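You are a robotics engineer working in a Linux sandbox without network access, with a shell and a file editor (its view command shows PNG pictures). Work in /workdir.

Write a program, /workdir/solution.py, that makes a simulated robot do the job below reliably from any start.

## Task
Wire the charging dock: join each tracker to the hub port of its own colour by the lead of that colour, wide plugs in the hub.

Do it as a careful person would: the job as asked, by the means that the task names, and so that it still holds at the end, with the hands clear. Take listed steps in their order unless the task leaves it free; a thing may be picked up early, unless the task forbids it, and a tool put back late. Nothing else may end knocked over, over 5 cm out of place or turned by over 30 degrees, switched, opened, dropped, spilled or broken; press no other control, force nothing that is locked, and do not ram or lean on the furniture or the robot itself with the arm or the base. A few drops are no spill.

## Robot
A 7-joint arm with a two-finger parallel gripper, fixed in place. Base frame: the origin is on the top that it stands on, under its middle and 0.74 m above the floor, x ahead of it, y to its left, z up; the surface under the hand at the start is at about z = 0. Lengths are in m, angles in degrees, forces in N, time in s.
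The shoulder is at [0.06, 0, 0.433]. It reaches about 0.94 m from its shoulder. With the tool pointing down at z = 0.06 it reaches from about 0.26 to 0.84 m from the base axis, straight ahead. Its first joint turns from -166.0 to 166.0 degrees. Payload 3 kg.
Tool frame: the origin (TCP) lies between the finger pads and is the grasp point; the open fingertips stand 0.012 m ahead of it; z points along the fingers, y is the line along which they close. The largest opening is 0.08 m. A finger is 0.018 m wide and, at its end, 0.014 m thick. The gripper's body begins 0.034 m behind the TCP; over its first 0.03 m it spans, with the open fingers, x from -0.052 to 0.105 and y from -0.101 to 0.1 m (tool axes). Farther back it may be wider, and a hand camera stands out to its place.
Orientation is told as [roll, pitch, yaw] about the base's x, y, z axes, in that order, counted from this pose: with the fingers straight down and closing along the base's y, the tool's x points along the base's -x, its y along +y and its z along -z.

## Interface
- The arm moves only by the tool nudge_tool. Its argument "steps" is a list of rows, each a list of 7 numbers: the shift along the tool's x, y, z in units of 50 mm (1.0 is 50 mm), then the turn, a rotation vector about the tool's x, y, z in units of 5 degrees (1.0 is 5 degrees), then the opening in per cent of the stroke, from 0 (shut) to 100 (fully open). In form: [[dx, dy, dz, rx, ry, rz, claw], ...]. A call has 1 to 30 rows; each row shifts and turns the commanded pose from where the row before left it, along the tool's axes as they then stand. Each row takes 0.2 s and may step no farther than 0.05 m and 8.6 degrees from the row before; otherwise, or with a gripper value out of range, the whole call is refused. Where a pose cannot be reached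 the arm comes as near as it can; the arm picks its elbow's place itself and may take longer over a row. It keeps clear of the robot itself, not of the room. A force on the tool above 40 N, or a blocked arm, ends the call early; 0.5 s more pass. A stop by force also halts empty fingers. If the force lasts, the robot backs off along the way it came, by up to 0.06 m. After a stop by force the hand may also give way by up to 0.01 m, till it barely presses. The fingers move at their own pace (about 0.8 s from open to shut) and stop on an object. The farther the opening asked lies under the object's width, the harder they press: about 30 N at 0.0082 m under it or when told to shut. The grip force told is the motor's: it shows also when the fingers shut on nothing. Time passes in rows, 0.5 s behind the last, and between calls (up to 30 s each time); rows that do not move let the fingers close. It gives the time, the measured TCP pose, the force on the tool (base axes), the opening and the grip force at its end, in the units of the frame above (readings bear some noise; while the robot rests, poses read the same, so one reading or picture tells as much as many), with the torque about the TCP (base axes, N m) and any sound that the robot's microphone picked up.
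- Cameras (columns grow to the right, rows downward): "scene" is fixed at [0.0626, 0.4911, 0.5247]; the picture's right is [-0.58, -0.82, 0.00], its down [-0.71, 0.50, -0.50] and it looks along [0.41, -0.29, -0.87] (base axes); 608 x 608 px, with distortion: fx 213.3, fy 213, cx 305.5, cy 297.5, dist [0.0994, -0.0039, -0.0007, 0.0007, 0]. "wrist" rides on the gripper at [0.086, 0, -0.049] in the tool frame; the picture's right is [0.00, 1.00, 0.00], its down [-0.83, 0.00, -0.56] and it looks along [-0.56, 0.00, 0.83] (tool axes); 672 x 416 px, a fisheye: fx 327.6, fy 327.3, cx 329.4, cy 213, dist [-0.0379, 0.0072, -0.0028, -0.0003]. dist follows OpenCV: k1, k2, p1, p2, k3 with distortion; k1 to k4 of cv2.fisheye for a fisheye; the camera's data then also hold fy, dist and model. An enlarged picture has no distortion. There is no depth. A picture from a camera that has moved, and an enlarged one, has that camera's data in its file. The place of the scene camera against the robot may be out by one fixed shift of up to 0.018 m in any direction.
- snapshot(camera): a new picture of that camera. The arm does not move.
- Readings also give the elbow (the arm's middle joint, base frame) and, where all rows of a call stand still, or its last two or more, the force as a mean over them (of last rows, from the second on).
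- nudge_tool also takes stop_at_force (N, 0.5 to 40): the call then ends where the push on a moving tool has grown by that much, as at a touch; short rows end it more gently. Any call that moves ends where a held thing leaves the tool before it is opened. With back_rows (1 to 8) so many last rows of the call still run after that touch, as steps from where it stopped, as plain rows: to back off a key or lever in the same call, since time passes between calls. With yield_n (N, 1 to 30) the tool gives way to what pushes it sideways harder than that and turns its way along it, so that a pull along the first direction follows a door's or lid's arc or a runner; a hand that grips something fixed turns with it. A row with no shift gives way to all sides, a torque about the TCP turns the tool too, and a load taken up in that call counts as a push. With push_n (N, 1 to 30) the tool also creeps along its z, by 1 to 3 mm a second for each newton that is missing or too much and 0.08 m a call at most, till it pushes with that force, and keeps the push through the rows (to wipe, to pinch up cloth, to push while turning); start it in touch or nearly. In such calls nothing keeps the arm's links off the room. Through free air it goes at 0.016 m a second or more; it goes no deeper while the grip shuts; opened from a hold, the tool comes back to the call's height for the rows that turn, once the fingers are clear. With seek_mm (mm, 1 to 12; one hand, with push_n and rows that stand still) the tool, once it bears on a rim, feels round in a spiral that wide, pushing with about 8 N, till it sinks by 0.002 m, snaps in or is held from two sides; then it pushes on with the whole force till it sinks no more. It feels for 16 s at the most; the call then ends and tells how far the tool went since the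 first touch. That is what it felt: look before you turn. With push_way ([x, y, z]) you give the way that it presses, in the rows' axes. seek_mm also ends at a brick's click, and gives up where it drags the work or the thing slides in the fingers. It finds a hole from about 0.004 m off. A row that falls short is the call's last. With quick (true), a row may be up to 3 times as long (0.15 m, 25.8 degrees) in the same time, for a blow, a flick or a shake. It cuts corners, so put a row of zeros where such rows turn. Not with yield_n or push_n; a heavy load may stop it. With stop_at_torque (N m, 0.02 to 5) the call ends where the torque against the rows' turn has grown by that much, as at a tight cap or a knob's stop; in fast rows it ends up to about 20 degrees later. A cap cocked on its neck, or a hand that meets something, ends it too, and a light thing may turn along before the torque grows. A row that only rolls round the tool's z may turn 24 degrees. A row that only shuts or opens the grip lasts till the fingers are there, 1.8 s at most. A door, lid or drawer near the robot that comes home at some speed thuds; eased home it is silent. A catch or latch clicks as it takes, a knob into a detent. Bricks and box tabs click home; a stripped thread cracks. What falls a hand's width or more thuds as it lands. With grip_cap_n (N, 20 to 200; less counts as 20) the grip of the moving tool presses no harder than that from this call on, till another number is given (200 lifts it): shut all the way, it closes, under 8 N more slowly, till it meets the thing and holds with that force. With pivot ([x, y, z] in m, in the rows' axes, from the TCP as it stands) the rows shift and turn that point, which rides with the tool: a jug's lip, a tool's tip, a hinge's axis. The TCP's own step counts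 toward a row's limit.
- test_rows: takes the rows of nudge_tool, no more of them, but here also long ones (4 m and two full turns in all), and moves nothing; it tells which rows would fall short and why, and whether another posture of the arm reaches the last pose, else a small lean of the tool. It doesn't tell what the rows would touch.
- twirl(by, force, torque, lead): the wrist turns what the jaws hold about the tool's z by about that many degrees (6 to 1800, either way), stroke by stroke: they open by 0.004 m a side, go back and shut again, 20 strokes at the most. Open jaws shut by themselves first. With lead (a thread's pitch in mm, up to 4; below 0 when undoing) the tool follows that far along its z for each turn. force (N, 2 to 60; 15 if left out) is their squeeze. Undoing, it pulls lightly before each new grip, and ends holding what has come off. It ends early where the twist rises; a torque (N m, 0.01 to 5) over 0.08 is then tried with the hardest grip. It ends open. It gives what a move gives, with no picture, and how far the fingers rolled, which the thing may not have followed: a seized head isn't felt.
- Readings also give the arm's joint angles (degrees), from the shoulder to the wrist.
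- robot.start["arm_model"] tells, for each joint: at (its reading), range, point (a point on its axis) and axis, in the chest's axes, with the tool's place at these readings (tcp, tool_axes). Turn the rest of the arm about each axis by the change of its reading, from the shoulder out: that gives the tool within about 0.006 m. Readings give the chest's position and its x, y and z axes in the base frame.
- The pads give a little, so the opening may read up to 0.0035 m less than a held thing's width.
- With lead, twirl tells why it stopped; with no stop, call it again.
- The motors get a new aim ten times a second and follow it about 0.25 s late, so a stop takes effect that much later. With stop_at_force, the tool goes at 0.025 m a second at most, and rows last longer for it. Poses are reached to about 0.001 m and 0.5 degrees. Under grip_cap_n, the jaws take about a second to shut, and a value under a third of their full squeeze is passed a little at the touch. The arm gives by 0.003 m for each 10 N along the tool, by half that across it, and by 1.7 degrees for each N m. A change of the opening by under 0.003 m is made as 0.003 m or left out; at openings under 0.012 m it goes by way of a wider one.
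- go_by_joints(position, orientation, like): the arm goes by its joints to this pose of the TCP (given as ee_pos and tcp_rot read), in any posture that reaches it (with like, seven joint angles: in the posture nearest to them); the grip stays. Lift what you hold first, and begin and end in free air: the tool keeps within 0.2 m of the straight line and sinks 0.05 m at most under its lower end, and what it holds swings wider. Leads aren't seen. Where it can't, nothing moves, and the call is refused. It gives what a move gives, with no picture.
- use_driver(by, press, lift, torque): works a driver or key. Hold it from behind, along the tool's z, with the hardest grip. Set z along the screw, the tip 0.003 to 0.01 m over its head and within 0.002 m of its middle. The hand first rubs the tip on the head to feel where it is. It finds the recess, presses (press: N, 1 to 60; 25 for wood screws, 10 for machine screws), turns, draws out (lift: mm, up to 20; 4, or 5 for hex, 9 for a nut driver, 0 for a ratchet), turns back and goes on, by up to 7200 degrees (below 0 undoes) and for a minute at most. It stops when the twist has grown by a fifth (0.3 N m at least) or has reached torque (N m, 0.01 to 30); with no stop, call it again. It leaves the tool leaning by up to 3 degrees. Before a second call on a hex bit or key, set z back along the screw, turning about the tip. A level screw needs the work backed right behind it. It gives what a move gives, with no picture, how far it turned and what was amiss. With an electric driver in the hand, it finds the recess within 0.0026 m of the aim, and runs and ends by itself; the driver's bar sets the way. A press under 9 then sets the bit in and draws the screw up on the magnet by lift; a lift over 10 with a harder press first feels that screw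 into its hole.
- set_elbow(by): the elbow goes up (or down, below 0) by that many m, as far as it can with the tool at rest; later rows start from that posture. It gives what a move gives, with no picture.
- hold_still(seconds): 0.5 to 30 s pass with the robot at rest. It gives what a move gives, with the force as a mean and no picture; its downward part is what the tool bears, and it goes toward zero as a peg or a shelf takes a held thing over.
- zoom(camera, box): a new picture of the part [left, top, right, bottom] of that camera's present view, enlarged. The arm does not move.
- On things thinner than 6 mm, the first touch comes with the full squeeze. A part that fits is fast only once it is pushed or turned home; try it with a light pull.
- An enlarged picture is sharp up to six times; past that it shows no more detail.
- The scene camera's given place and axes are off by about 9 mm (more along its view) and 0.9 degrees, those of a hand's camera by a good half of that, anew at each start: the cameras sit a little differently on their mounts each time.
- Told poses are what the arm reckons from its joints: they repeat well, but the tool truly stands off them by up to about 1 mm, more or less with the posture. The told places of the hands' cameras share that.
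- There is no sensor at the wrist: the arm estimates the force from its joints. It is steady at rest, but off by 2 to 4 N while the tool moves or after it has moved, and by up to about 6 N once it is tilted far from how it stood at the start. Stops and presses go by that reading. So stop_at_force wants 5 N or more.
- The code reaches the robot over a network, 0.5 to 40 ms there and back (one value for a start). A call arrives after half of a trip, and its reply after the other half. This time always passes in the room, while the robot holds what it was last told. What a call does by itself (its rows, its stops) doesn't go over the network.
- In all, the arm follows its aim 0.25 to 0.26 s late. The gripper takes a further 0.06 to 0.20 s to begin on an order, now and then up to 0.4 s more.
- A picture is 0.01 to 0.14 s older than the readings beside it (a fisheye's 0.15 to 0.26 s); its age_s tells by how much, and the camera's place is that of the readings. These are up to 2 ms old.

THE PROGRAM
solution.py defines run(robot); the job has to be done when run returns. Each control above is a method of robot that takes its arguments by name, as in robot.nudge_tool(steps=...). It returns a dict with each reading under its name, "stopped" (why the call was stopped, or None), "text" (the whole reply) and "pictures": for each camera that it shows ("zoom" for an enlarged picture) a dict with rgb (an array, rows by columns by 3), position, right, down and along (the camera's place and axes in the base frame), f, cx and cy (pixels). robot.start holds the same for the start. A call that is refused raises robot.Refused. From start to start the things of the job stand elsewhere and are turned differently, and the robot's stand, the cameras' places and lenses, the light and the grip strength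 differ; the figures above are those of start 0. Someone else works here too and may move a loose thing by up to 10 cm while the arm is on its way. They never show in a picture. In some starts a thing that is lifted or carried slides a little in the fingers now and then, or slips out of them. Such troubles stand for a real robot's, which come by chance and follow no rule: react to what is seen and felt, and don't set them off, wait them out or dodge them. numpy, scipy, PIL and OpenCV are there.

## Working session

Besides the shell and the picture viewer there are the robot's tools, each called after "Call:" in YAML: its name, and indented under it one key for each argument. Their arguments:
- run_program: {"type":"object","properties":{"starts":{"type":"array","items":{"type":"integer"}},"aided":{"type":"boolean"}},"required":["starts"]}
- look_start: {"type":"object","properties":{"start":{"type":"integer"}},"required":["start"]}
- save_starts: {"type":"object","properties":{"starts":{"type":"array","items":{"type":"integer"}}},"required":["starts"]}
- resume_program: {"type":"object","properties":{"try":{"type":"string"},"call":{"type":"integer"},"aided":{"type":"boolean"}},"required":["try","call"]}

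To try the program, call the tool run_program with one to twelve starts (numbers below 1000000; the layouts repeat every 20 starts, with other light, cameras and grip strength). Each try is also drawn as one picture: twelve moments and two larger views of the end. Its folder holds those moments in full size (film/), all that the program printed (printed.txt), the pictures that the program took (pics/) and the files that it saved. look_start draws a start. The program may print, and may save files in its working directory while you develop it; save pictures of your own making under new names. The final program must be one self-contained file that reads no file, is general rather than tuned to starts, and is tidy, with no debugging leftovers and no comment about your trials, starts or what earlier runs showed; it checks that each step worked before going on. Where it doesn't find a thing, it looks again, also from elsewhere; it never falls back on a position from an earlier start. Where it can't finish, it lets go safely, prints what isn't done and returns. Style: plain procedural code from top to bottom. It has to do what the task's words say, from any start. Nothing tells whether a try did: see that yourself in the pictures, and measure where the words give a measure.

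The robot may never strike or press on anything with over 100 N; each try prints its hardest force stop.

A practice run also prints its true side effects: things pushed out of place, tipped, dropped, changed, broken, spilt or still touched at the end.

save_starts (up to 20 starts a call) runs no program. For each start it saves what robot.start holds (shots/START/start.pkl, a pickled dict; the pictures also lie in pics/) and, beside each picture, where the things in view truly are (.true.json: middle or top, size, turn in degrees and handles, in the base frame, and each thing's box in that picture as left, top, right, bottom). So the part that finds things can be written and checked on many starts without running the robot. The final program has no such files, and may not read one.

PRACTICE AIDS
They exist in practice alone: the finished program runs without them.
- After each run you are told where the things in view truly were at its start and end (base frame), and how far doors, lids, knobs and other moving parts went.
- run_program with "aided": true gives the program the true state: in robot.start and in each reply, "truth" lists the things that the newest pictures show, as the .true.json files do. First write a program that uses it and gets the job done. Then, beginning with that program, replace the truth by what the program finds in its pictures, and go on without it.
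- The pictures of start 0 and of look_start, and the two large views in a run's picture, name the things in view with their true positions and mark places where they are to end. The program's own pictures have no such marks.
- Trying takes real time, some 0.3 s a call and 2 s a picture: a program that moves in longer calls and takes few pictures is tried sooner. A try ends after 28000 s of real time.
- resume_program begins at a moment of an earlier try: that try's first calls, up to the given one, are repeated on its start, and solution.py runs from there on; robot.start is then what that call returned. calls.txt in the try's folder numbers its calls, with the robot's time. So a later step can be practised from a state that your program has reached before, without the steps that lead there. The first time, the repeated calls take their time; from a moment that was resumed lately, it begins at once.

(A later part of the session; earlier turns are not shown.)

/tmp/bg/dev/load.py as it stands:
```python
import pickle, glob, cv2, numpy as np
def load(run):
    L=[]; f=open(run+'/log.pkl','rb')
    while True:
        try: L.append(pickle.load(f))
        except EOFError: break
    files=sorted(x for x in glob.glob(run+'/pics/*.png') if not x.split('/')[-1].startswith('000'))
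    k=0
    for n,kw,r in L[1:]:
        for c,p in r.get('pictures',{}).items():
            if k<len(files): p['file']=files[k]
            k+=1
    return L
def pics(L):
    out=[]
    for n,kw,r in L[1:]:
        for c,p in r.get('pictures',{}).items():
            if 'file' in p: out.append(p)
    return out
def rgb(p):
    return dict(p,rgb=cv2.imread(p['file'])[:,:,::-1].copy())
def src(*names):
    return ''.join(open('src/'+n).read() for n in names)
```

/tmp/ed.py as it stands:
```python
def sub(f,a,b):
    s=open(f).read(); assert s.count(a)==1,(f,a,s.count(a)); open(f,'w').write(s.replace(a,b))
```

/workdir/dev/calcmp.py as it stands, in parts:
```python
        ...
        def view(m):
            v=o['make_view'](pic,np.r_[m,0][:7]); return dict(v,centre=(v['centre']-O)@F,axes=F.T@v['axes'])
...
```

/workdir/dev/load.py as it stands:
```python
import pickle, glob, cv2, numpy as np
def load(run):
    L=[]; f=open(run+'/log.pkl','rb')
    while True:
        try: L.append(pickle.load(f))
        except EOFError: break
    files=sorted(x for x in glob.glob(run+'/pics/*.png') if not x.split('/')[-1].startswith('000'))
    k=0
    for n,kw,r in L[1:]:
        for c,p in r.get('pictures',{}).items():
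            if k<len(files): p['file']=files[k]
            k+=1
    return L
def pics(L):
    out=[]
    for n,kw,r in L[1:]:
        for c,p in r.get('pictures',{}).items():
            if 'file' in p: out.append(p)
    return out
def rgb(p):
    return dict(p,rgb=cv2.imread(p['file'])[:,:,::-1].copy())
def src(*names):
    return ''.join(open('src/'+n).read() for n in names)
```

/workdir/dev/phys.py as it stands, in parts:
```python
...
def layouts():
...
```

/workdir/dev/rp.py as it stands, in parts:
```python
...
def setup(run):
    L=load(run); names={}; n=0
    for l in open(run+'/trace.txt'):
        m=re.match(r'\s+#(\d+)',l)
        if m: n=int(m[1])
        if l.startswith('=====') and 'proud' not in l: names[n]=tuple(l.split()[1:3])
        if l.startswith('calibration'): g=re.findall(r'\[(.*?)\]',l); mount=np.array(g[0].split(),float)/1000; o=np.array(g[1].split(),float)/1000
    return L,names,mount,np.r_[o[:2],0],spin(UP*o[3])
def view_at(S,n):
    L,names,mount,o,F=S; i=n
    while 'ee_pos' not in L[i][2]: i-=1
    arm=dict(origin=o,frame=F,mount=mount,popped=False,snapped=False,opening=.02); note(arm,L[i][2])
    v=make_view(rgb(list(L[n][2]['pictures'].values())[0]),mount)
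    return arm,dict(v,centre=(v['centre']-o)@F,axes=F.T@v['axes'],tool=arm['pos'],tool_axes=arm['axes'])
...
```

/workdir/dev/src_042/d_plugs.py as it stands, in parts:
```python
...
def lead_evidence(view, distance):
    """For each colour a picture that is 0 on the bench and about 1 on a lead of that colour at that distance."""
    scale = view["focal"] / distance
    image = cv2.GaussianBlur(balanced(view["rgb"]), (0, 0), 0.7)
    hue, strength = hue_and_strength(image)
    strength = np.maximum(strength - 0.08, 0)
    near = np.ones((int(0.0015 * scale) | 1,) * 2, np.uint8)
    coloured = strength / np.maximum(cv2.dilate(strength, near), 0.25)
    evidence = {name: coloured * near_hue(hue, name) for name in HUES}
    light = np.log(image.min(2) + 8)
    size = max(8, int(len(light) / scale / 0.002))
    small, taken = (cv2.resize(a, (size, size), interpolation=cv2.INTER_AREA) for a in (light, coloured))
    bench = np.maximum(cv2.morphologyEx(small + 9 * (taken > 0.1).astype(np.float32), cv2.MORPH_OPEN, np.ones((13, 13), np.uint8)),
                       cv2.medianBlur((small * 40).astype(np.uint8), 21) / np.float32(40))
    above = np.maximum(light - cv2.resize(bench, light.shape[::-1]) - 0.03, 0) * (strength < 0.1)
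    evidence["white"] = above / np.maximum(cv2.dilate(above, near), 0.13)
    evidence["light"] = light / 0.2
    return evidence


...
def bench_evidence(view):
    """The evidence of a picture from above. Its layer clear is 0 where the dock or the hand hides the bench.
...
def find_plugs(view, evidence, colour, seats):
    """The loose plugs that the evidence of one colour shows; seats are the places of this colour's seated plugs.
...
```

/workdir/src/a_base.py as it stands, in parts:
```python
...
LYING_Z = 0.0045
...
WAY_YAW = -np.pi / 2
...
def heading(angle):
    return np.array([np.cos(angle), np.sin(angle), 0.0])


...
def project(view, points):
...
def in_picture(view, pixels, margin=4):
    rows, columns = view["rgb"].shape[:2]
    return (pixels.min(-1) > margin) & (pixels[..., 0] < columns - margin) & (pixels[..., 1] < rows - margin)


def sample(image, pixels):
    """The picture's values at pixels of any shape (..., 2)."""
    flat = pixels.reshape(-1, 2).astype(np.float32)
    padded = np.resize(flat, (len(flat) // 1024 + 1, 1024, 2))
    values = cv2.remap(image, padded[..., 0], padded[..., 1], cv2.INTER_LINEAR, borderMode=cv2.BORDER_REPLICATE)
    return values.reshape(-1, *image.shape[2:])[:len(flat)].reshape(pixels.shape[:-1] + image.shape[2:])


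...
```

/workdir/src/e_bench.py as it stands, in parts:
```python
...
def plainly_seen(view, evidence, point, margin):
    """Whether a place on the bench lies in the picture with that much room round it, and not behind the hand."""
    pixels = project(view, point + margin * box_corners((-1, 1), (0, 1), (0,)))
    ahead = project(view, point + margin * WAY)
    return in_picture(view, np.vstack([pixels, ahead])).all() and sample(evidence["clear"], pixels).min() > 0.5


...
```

View /tmp/m.png

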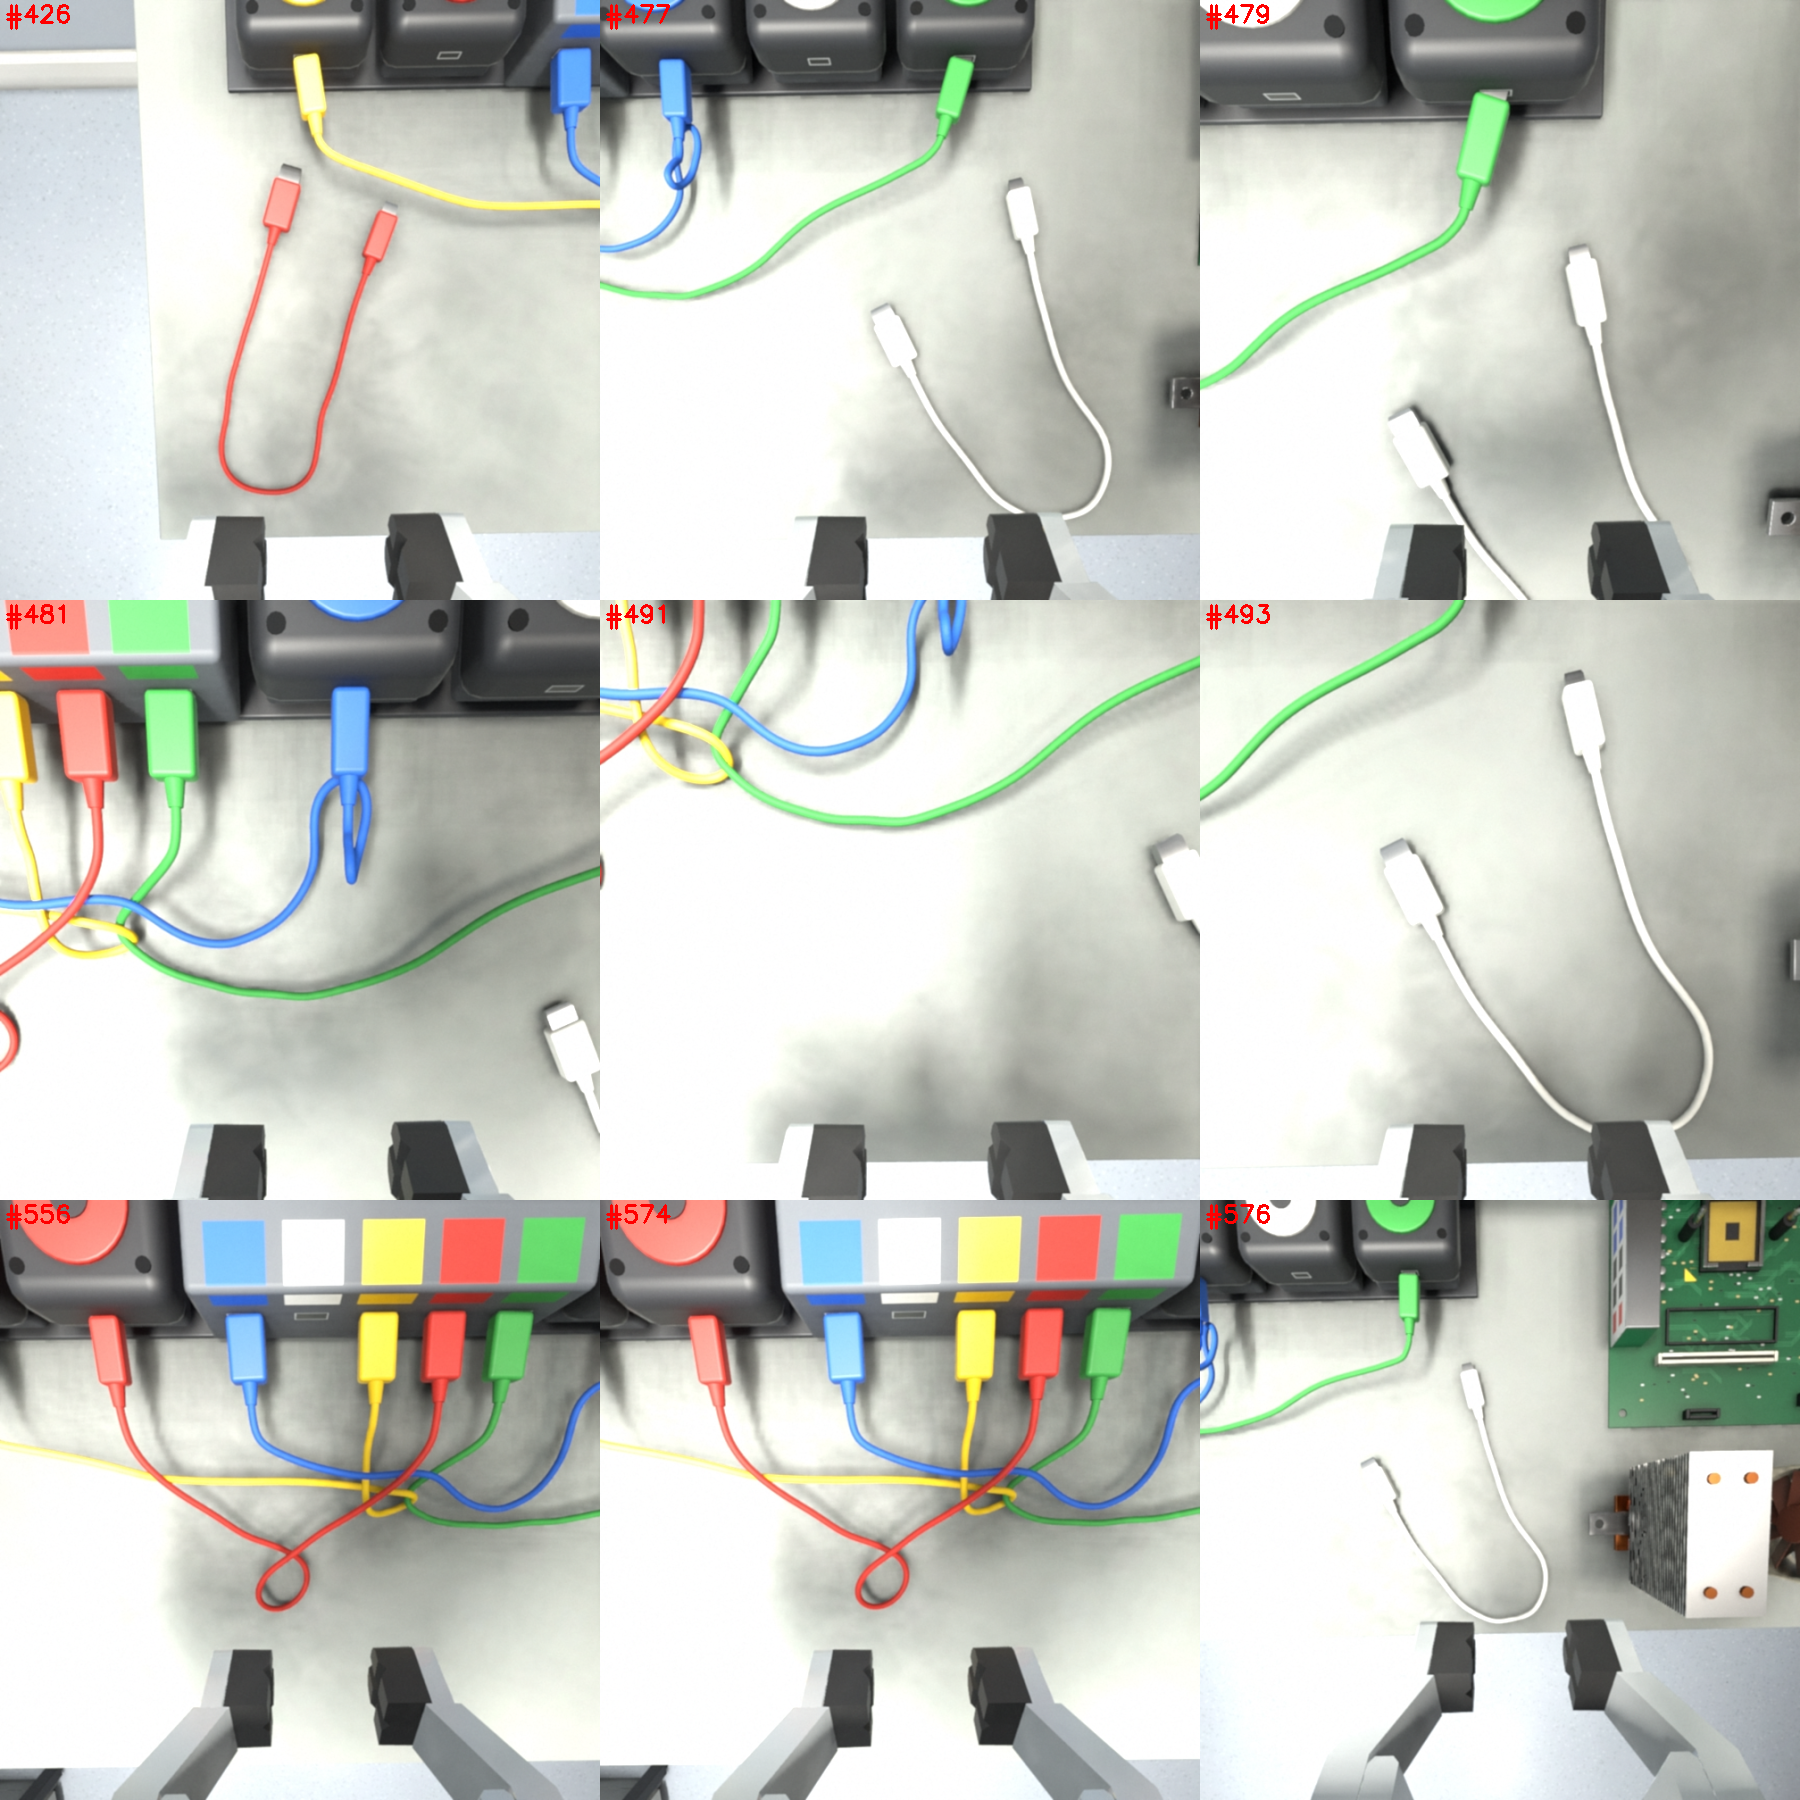

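```bash
cd /workdir; ls -lt dev/*.py dev/*.pkl | head -50; ls shots | wc -l; ls runs | tail -80 | tr '\n' ' '
```

```text
-rw-r--r-- 1 agent agent      2317 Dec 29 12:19 dev/calcmp.py
-rw-r--r-- 1 agent agent      2505 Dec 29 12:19 dev/recal.py
-rw-r--r-- 1 agent agent      1424 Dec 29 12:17 dev/recal2.py
-rw-r--r-- 1 agent agent       848 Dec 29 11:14 dev/y2.py
-rw-r--r-- 1 agent agent       945 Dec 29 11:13 dev/trouble.py
-rw-r--r-- 1 agent agent       953 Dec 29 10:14 dev/y3.py
-rw-r--r-- 1 agent agent       728 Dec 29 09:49 dev/t_hand.py
-rw-r--r-- 1 agent agent      3734 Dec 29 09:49 dev/rp.py
-rw-r--r-- 1 agent agent      1377 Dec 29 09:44 dev/six_b.py
-rw-r--r-- 1 agent agent      1611 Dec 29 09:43 dev/six_val.py
-rw-r--r-- 1 agent agent       911 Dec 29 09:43 dev/six_rep.py
-rw-r--r-- 1 agent agent      1092 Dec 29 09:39 dev/six_all.py
-rw-r--r-- 1 agent agent      1568 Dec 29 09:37 dev/six_cal.py
-rw-r--r-- 1 agent agent      5789 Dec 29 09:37 dev/six.py
-rw-r--r-- 1 agent agent 206122494 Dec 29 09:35 dev/inhand034.pkl
-rw-r--r-- 1 agent agent      1155 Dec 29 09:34 dev/inhand.py
-rw-r--r-- 1 agent agent       762 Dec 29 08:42 dev/y4.py
-rw-r--r-- 1 agent agent      1138 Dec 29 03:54 dev/tv1.py
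-rw-r--r-- 1 agent agent      1932 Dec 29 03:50 dev/tv0.py
-rw-r--r-- 1 agent agent      1851 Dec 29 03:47 dev/ci.py
-rw-r--r-- 1 agent agent      1017 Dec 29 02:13 dev/ov.py
-rw-r--r-- 1 agent agent      1411 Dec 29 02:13 dev/mp.py
-rw-r--r-- 1 agent agent      1678 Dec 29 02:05 dev/gh.py
-rw-r--r-- 1 agent agent       745 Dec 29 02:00 dev/ops.py
-rw-r--r-- 1 agent agent       791 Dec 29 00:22 dev/first.py
-rw-r--r-- 1 agent agent      1885 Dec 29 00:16 dev/sec.py
-rw-r--r-- 1 agent agent      1711 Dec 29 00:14 dev/ins3.py
-rw-r--r-- 1 agent agent      8272 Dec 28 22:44 dev/fake.py
-rw-r--r-- 1 agent agent       492 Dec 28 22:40 dev/zm.py
-rw-r--r-- 1 agent agent      1512 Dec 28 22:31 dev/y1.py
-rw-r--r-- 1 agent agent      3303 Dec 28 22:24 dev/flat.py
-rw-r--r-- 1 agent agent      2037 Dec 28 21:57 dev/y0.py
-rw-r--r-- 1 agent agent      1578 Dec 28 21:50 dev/ins2.py
-rw-r--r-- 1 agent agent      1816 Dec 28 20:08 dev/ih2.py
-rw-r--r-- 1 agent agent      1781 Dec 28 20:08 dev/ih3.py
-rw-r--r-- 1 agent agent      1893 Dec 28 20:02 dev/det.py
-rw-r--r-- 1 agent agent      1376 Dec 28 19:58 dev/cal.py
-rw-r--r-- 1 agent agent       800 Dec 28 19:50 dev/hub.py
-rw-r--r-- 1 agent agent     12041 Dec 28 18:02 dev/phys.py
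-rw-r--r-- 1 agent agent       964 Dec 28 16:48 dev/x2.py
-rw-r--r-- 1 agent agent       274 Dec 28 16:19 dev/x1.py
-rw-r--r-- 1 agent agent      2230 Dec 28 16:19 dev/x0.py
-rw-r--r-- 1 agent agent      1554 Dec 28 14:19 dev/t10.py
-rw-r--r-- 1 agent agent      1101 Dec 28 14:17 dev/tr.py
-rw-r--r-- 1 agent agent      1417 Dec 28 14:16 dev/ins.py
-rw-r--r-- 1 agent agent       869 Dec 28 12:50 dev/ex1.py
-rw-r--r-- 1 agent agent       460 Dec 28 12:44 dev/ff.py
-rw-r--r-- 1 agent agent      9662 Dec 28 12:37 dev/layouts.pkl
-rw-r--r-- 1 agent agent      1524 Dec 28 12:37 dev/fit.py
-rw-r--r-- 1 agent agent       613 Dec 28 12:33 dev/mont.py
20
025_start166 025_start167 025_start168 025_start169 025_start172 025_start173 025_start176 025_start179 026_start161 027_start161 028_start161 029_start161 030_start161 031_start161 032_start161 033_start161 034_start181 034_start182 034_start185 034_start188 034_start190 034_start192 034_start193 034_start194 034_start196 034_start197 034_start198 034_start199 035_start201 035_start202 035_start205 035_start208 035_start213 035_start214 035_start216 035_start217 035_start218 035_start219 035_start233 035_start237 036_start214 037_start193 038_start240 038_start243 038_start244 038_start246 038_start247 038_start249 038_start250 038_start251 038_start252 038_start253 038_start254 038_start255 039_start244 040_start244 041_start256 041_start257 041_start260 041_start261 041_start264 041_start265 041_start268 041_start273 041_start274 041_start276 041_start277 041_start284 042_start264 042_start285 042_start288 042_start293 042_start294 042_start296 042_start297 042_start298 042_start300 042_start301 042_start302 042_start304 
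```

```bash
cd /workdir; python3 -c "
import pickle; d=pickle.load(open('dev/layouts.pkl','rb')); print(type(d), list(d)[:3] if isinstance(d,dict) else len(d)); print(d[4])"; cat dev/det.py | head -40
```

```text
<class 'dict'> [0, 1, 2]
(0.375, 0.271, {('green', 'wide'): (-0.028000000000000025, 0.10199999999999998, np.float64(4.276056667386108)), ('red', 'wide'): (0.20399999999999996, 0.062, np.float64(4.4156830075456535)), ('yellow', 'wide'): (0.09200000000000003, 0.05099999999999999, np.float64(-1.361356816555577)), ('white', 'wide'): (-0.243, 0.024999999999999967, np.float64(4.380776422505767)), ('blue', 'wide'): (-0.10099999999999998, 0.04899999999999999, np.float64(-1.5009831567151235)), ('green', 'narrow'): (-0.08300000000000002, 0.11399999999999999, np.float64(4.363323129985824)), ('white', 'narrow'): (-0.299, 0.045999999999999985, np.float64(4.380776422505767)), ('blue', 'narrow'): (-0.161, 0.045999999999999985, np.float64(-1.5009831567151235)), ('red', 'narrow'): (0.14700000000000002, 0.08099999999999996, np.float64(4.4156830075456535)), ('yellow', 'narrow'): (0.032999999999999974, 0.043999999999999984, np.float64(-1.4311699866353502))})
"""det.py SRCDIR: plug detection on the real runs' first pictures against the truth."""
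import sys; sys.path.insert(0,'dev'); SRC=sys.argv[1]
exec(open('dev/rp.py').read().split("if __name__")[0].replace("'src/","SRC+'/"))
R={c:[] for c in COLOURS}; false={c:0 for c in COLOURS}
for run in sorted(glob.glob('runs/01[458]_start*')):
    try: S=setup(run)
    except Exception as e: continue
    L=S[0]; k=0
    for n in range(16,min(len(L),130)):
        if L[n][0]!='zoom' or 'truth' not in L[n][2] or L[n][1]['box'][2]-L[n][1]['box'][0]!=330: continue
        if 'file' not in list(L[n][2]['pictures'].values())[0]: continue
        k+=1
        if k>8: break
        arm,v=view_at(S,n); ev=bench_evidence(v); b=bench_at(S,n); T=truth_at(S,n)
        for c in ('yellow','white','green'):
            F=[p for p in find_plugs(v,ev,c,seats(b,c)) if plainly_seen(v,ev,p['pose'][:3],0.012) and abs(p['pose'][0])<.4 and p['pose'][1]<.29]
            used=set()
            for kind in TIP:
                t=T.get((c,kind))
                if not t or t[0][2]>.008 or abs(t[2]-90)>10: continue
                m=t[0]-heading(t[1])*(0.0047 if kind=='wide' else 0.0035)*0
                if not plainly_seen(v,ev,m,0.02): continue
                near=[i for i,p in enumerate(F) if np.linalg.norm(p['pose'][:2]-m[:2])<.008]
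                if near: p=F[near[0]]; used.add(near[0]); R[c].append((p['score'],(p['wideness']>0)==(kind=='wide') and not p['on edge']))
                else: R[c].append((0,0)); print('missed',run,n,c,kind,(m*1000).round())
            false[c]+=sum(1 for i,p in enumerate(F) if p['score']>.5 and all(np.linalg.norm(p['pose'][:2]-T[c,kk][0][:2])>.012 for kk in TIP if (c,kk) in T))
for c in ('yellow','white','green'):
    a=np.array(R[c]); print(c,len(a),'found',(a[:,0]>0).sum(),'kind',a[:,1].sum(),'scores',np.percentile(a[:,0],[3,10,25,50]).round(2),'false',false[c])
```

```bash
cd /workdir; cat > dev/wset.py <<'EOF'
"""collect pictures with the white lead in its first place -> dev/wset.pkl (file refs only)"""
import sys; sys.path.insert(0,'dev')
from rp import *
import pickle,os
LAY=pickle.load(open('dev/layouts.pkl','rb')); out=[]
for run in sorted(glob.glob('runs/0[34]*_start*')):
    if not os.path.exists(run+'/pics/002_zoom.png') or run[5:8] in ('036','037','039','040'): continue
    S=setup(run); L=S[0]; T=LAY[int(run.split('start')[1])%20][2]
    n=0; stop=1e9
    for l in open(run+'/trace.txt'):
        m=re.match(r'\s+#(\d+)',l)
        if m: n=int(m[1])
        if l.startswith('grip'): stop=n; break
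    for n in range(15,stop+1):
        if L[n][0]!='zoom' or L[n][1]['box'][2]-L[n][1]['box'][0] not in (330,320): continue
        arm,v=view_at(S,n)
        t={k[1]:np.r_[p[:2],LYING_Z,p[2]] for k,p in T.items() if k[0]=='white'}
        if any(in_picture(v,project(v,p[:3]),60) for p in t.values()): out.append((run,n,v,t))
S=setup('runs/042_start264')
for n in (422,463,477,479,493,558,576):
    arm,v=view_at(S,n); out.append(('runs/042_start264',n,v,dict(wide=np.r_[-.226,.139,LYING_Z,WAY_YAW+.42],narrow=np.r_[-.301,.066,LYING_Z,WAY_YAW+.21])))
print(len(out)); pickle.dump(out,open('dev/wset.pkl','wb'))
EOF
python3 dev/wset.py; cat > dev/wtest.py <<'EOF'
import sys,pickle,glob; sys.path.insert(0,'dev'); SRC=sys.argv[1]
exec(open('dev/rp.py').read().split("if __name__")[0].replace("'src/","SRC+'/"))
D=pickle.load(open('dev/wset.pkl','rb')); R=[]; false=[]
for run,n,v,T in D:
    ev=bench_evidence(v)
    F=[p for p in find_plugs(v,ev,'white',[]) if plainly_seen(v,ev,p['pose'][:3],0.012) and abs(p['pose'][0])<.4 and p['pose'][1]<.29]
    for kind,t in T.items():
        if not plainly_seen(v,ev,t[:3],0.016): continue
        near=[p for p in F if np.linalg.norm(p['pose'][:2]-t[:2])<.008]
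        bright=np.median(sample(v['rgb'].min(2),project(v,t[:3]+0.025*np.array([heading(a) for a in np.arange(12)*.52]))))
        if near: p=max(near,key=lambda p:p['score']); R.append((p['score'],(p['wideness']>0)==(kind=='wide') and not p['on edge'],np.linalg.norm(p['pose'][:2]-t[:2])*1000,abs((p['pose'][3]-t[3]+np.pi)%(2*np.pi)-np.pi),bright))
        else: R.append((0,0,0,0,bright))
        if R[-1][0]<.65 or not R[-1][1] or R[-1][3]>.15: print('  ',run[5:],n,kind,np.round(R[-1],2))
    false+=[(run[5:],n,round(p['score'],2)) for p in F if all(np.linalg.norm(p['pose'][:2]-t[:2])>.008 for t in T.values())]
a=np.array(R); print(len(a),'found',(a[:,0]>0).sum(),'kind',a[:,1].sum(),'scores',np.percentile(a[:,0],[3,10,25,50]).round(2),'err',np.percentile(a[:,2],[50,90]).round(2),'false',false); print(np.percentile(a[:,4],[10,50,75,90]))
EOF
time python3 dev/wtest.py src
```

```text
Traceback (most recent call last):
  File "/workdir/dev/wset.py", line 16, in <module>
    arm,v=view_at(S,n)
          ~~~~~~~^^^^^
  File "/workdir/dev/rp.py", line 20, in view_at
    v=make_view(rgb(list(L[n][2]['pictures'].values())[0]),mount)
  File "<string>", line 83, in make_view
  File "<string>", line 88, in mounted
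  File "<string>", line 66, in spin
  File "scipy/spatial/transform/_rotation.pyx", line 1280, in scipy.spatial.transform._rotation.Rotation.from_rotvec
ValueError: Expected `rot_vec` to have shape (3,) or (N, 3), got (4,)
Traceback (most recent call last):
  File "/workdir/dev/wtest.py", line 3, in <module>
    D=pickle.load(open('dev/wset.pkl','rb')); R=[]; false=[]
                  ~~~~^^^^^^^^^^^^^^^^^^^^^
FileNotFoundError: [Errno 2] No such file or directory: 'dev/wset.pkl'

real	0m0.497s
user	0m0.618s
sys	0m0.060s
```

```bash
cd /workdir; python3 - <<'EOF'
import sys; sys.path.insert(0,'/tmp')
from ed import sub
sub('dev/rp.py',"    return L,names,mount,","    if len(mount)==7: mount=mount[:6]+[0,0,0.18*mount[6],0,0,0]\n    return L,names,mount,")
EOF
python3 dev/wset.py; time python3 dev/wtest.py src
```

```text
54
   034_start198 16 wide [  0.   0.   0.   0. 209.]
   041_start257 22 narrow [ 0.71  0.    3.88  0.02 75.  ]
   042_start298 16 wide [  0.    0.    0.    0.  197.5]
   042_start264 422 wide [  0.61   1.     0.46   0.01 218.5 ]
   042_start264 477 wide [  0.   0.   0.   0. 231.]
   042_start264 479 wide [  0.   0.   0.   0. 212.]
   042_start264 493 wide [  0.   0.   0.   0. 242.]
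   042_start264 558 wide [  0.   0.   0.   0. 254.]
   042_start264 558 narrow [  0.    0.    0.    0.  222.5]
   042_start264 576 wide [  0.   0.   0.   0. 254.]
   042_start264 576 narrow [  0.    0.    0.    0.  228.5]
107 found 98 kind 97.0 scores [0.   0.71 0.8  0.85] err [1.2  2.38] false []
[131.8  164.   191.25 208.7 ]
real	0m29.013s
user	0m28.985s
sys	0m0.233s
```

```bash
cd /workdir; cat > dev/wshow.py <<'EOF'
import sys,pickle,glob; sys.path.insert(0,'dev'); SRC=sys.argv[1]
exec(open('dev/rp.py').read().split("if __name__")[0].replace("'src/","SRC+'/"))
D=pickle.load(open('dev/wset.pkl','rb')); ims=[]
for run,n,v,T in D:
    if '%s:%d'%(run[-3:],n) in sys.argv[2:]:
        ev=bench_evidence(v); c=project(v,(T['wide'][:3]+T['narrow'][:3])/2); s=int(v['focal']/v['centre'][2]*.15)
        crop=lambda a:cv2.resize(cv2.getRectSubPix(a,(s,s),tuple(map(float,c))),(300,300))
        g=lambda a:cv2.cvtColor(np.uint8(np.clip(a,0,1)*255),cv2.COLOR_GRAY2BGR)
        ims.append(np.vstack([crop(v['rgb'][:,:,::-1].copy()),crop(g(ev['white'])),crop(g(ev['cords']['white']))]))
cv2.imwrite('/tmp/m.png',np.hstack(ims))
EOF
python3 dev/wshow.py src 198:16 298:16 264:477 264:479 264:493 264:558
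```

```text
(no output)
```

View /tmp/m.png

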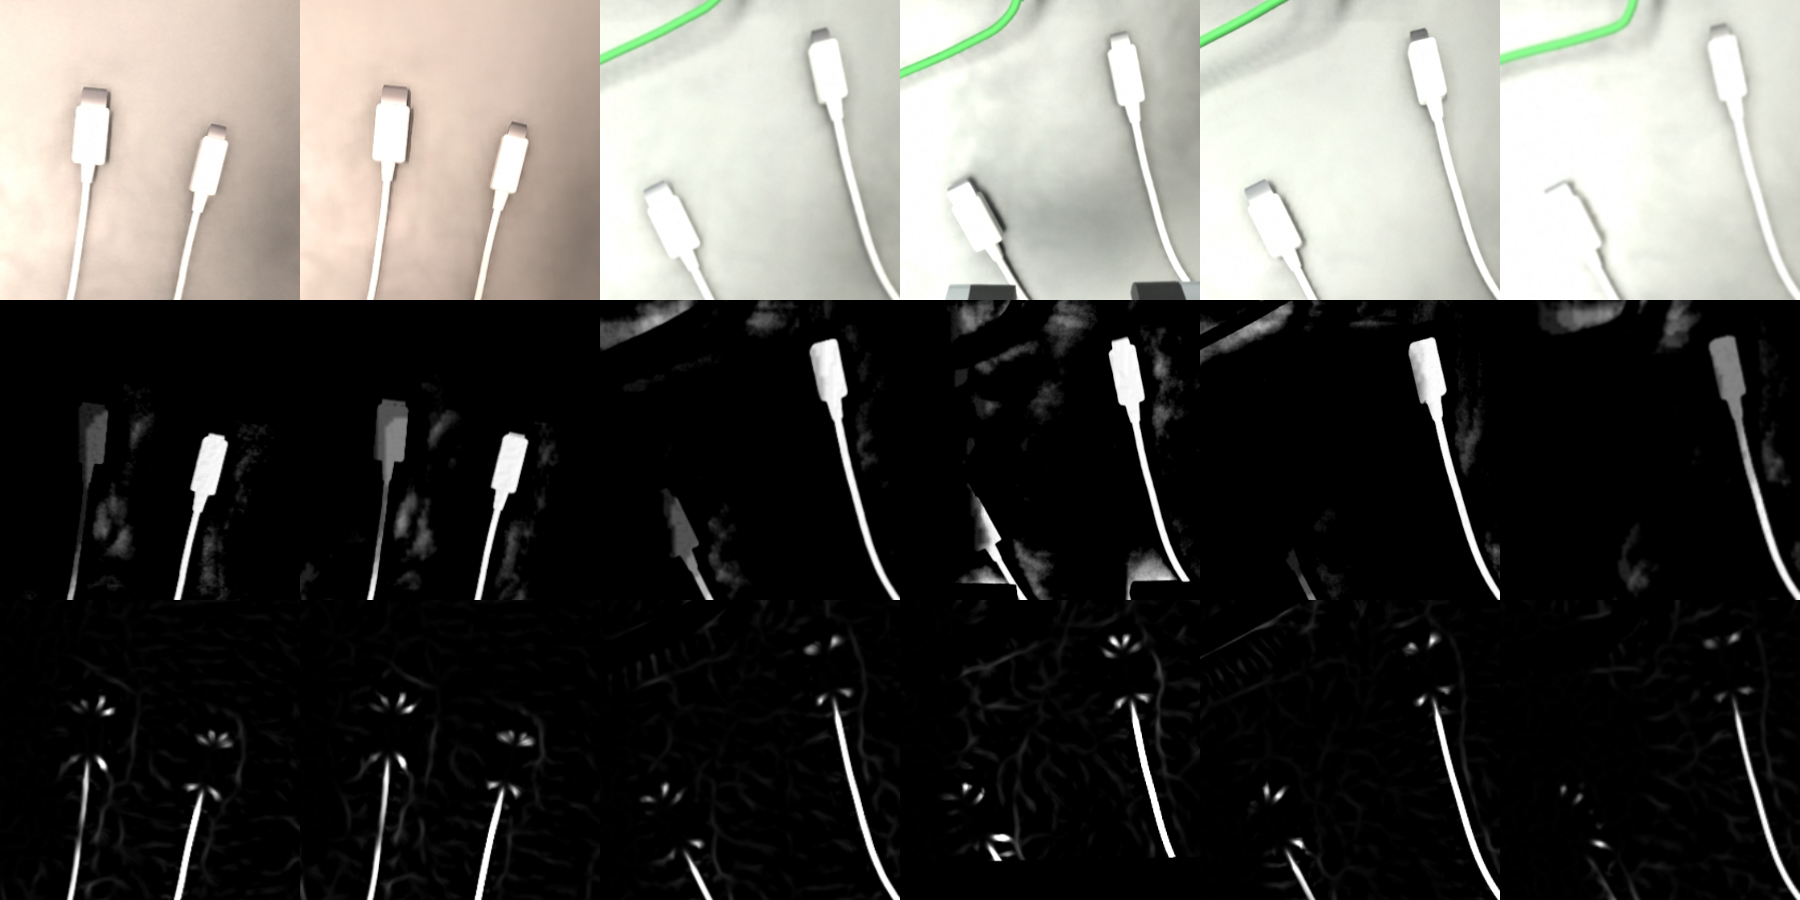

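```bash
cd /workdir; for v in 1 2; do rm -rf /tmp/w$v; cp -r src /tmp/w$v; done; python3 - <<'EOF'
import sys; sys.path.insert(0,'/tmp')
from ed import sub
sub('/tmp/w1/d_plugs.py','''    light = np.log(image.min(2) + 8)
''','''    light = np.log(cv2.GaussianBlur(np.float32(view["rgb"]), (0, 0), 0.7).min(2) + 8)
''')
sub('/tmp/w2/d_plugs.py','''    light = np.log(image.min(2) + 8)
''','''    weakest = cv2.GaussianBlur(np.float32(view["rgb"]), (0, 0), 0.7).min(2)
    light = np.log(weakest + 8) + 0.15 * np.clip((weakest - 240) / 13, 0, 1)
''')
EOF
export OMP_NUM_THREADS=1; python3 dev/wtest.py /tmp/w1 > /tmp/o1 & python3 dev/wtest.py /tmp/w2 > /tmp/o2; wait; cat /tmp/o1 /tmp/o2;  python3 dev/wshow.py /tmp/w2 198:16 298:16 264:477 264:479 264:493 264:558; grep -n '"light"' src/*.py
```

```text
   042_start264 479 wide [  0.   0.   0.   0. 212.]
   042_start264 558 wide [  0.   0.   0.   0. 254.]
   042_start264 576 wide [  0.   0.   0.   0. 254.]
107 found 104 kind 104.0 scores [0.67 0.77 0.8  0.85] err [1.16 2.41] false []
[131.8  164.   191.25 208.7 ]
src/d_plugs.py:89:    evidence["light"] = light / 0.2
src/d_plugs.py:123:    clear = np.ones_like(evidence["light"])
src/d_plugs.py:127:    cords["white"] = clear * white_cords(evidence["light"], np.max([evidence[name] for name in HUES], 0), view["focal"] / view["centre"][2])bash: /tmp/o1: Is a directory
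cat: /tmp/o1: Is a directory
```

View /tmp/m.png

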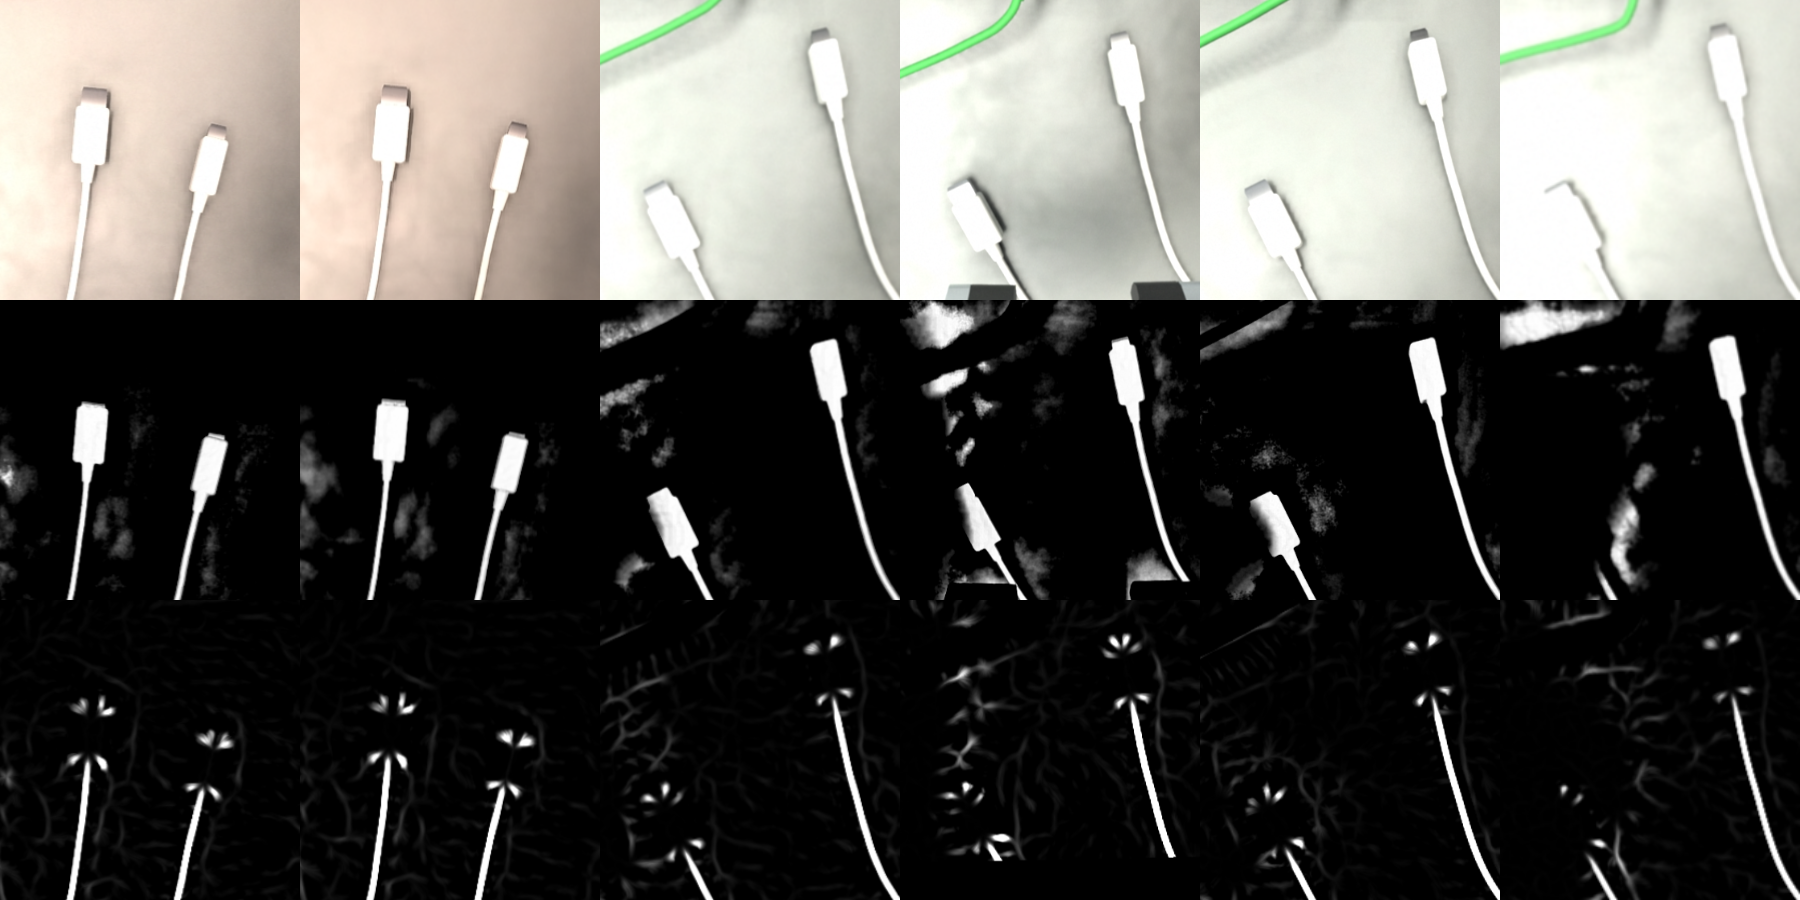

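```bash
cd /workdir; python3 - <<'EOF'
import sys; sys.path.insert(0,'/tmp')
from ed import sub
f='src/d_plugs.py'
sub(f,'''    light = np.log(image.min(2) + 8)
''','''    weakest = cv2.GaussianBlur(np.float32(view["rgb"]), (0, 0), 0.7).min(2)
    evidence["light"] = np.log(weakest + 8) / 0.2
    light = np.log(weakest + 8) + 0.15 * np.clip((weakest - 240) / 13, 0, 1)
''')
sub(f,'''    evidence["light"] = light / 0.2
''','')
sub(f,'''and about 1 on a lead of that colour at that distance."""''','''and about 1 on a lead of that colour at that distance.

    White is what is lighter than the bench round it, and what is burnt out is lighter than it shows."""''')
EOF
cat > dev/wdiff.py <<'EOF'
import sys,pickle,glob; sys.path.insert(0,'dev')
G={}
for k,SRC in (('old','dev/src_042'),('new','src')):
    G[k]={}; exec(open('dev/rp.py').read().split("if __name__")[0].replace("'src/","'"+SRC+'/'),G[k])
import numpy as np,cv2
o=G['old']; out=[]
for run in sys.argv[2:]:
    S=o['setup'](run); L=S[0]
    ns=[n for n in range(16,len(L)) if L[n][0]=='zoom' and L[n][1]['box'][2]-L[n][1]['box'][0] in (330,320,380,400) and 'file' in list(L[n][2]['pictures'].values())[0]]
    for n in ns[::2]:
        arm,v=o['view_at'](S,n); F={}
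        for k,g in G.items():
            ev=g['bench_evidence'](v)
            F[k]=[p for p in g['find_plugs'](v,ev,'white',[.029,-.19]) if g['plainly_seen'](v,ev,p['pose'][:3],0.012) and abs(p['pose'][0])<.4 and p['pose'][1]<.29]
        for a,b in (('old','new'),('new','old')):
            for p in F[a]:
                if all(np.linalg.norm(p['pose'][:2]-q['pose'][:2])>.006 for q in F[b]):
                    c=o['project'](v,p['pose'][:3]); im=cv2.getRectSubPix(v['rgb'][:,:,::-1].copy(),(200,200),tuple(map(float,c)))
                    cv2.putText(im,'%s %.2f'%(a,p['score']),(2,14),0,.5,(0,0,255),1); cv2.putText(im,'%s:%d'%(run[-3:],n),(2,195),0,.5,(0,0,255),1); cv2.circle(im,(100,100),2,(255,0,255),-1); out.append((a,im))
pickle.dump(out,open(sys.argv[1],'wb')); print(len(out))
EOF
export OMP_NUM_THREADS=1; python3 dev/wtest.py src; python3 dev/wdiff.py /tmp/wd1.pkl runs/042_start{264,298,294,288} & python3 dev/wdiff.py /tmp/wd2.pkl runs/042_start{301,304,297,293} runs/035_start{216,237} runs/034_start198; wait; python3 - <<'EOF'
import pickle,numpy as np,cv2
o=sorted(pickle.load(open('/tmp/wd1.pkl','rb'))+pickle.load(open('/tmp/wd2.pkl','rb')),key=lambda a:a[0]); ims=[a[1] for a in o][:72]
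while len(ims)%9: ims.append(0*ims[0])
cv2.imwrite('/tmp/m.png',np.vstack([np.hstack(ims[i:i+9]) for i in range(0,len(ims),9)]))
EOF
```

```text
   042_start264 479 wide [  0.   0.   0.   0. 212.]
   042_start264 558 wide [  0.   0.   0.   0. 254.]
   042_start264 576 wide [  0.   0.   0.   0. 254.]
107 found 104 kind 104.0 scores [0.67 0.77 0.8  0.85] err [1.16 2.41] false []
[131.8  164.   191.25 208.7 ]
14
18
```

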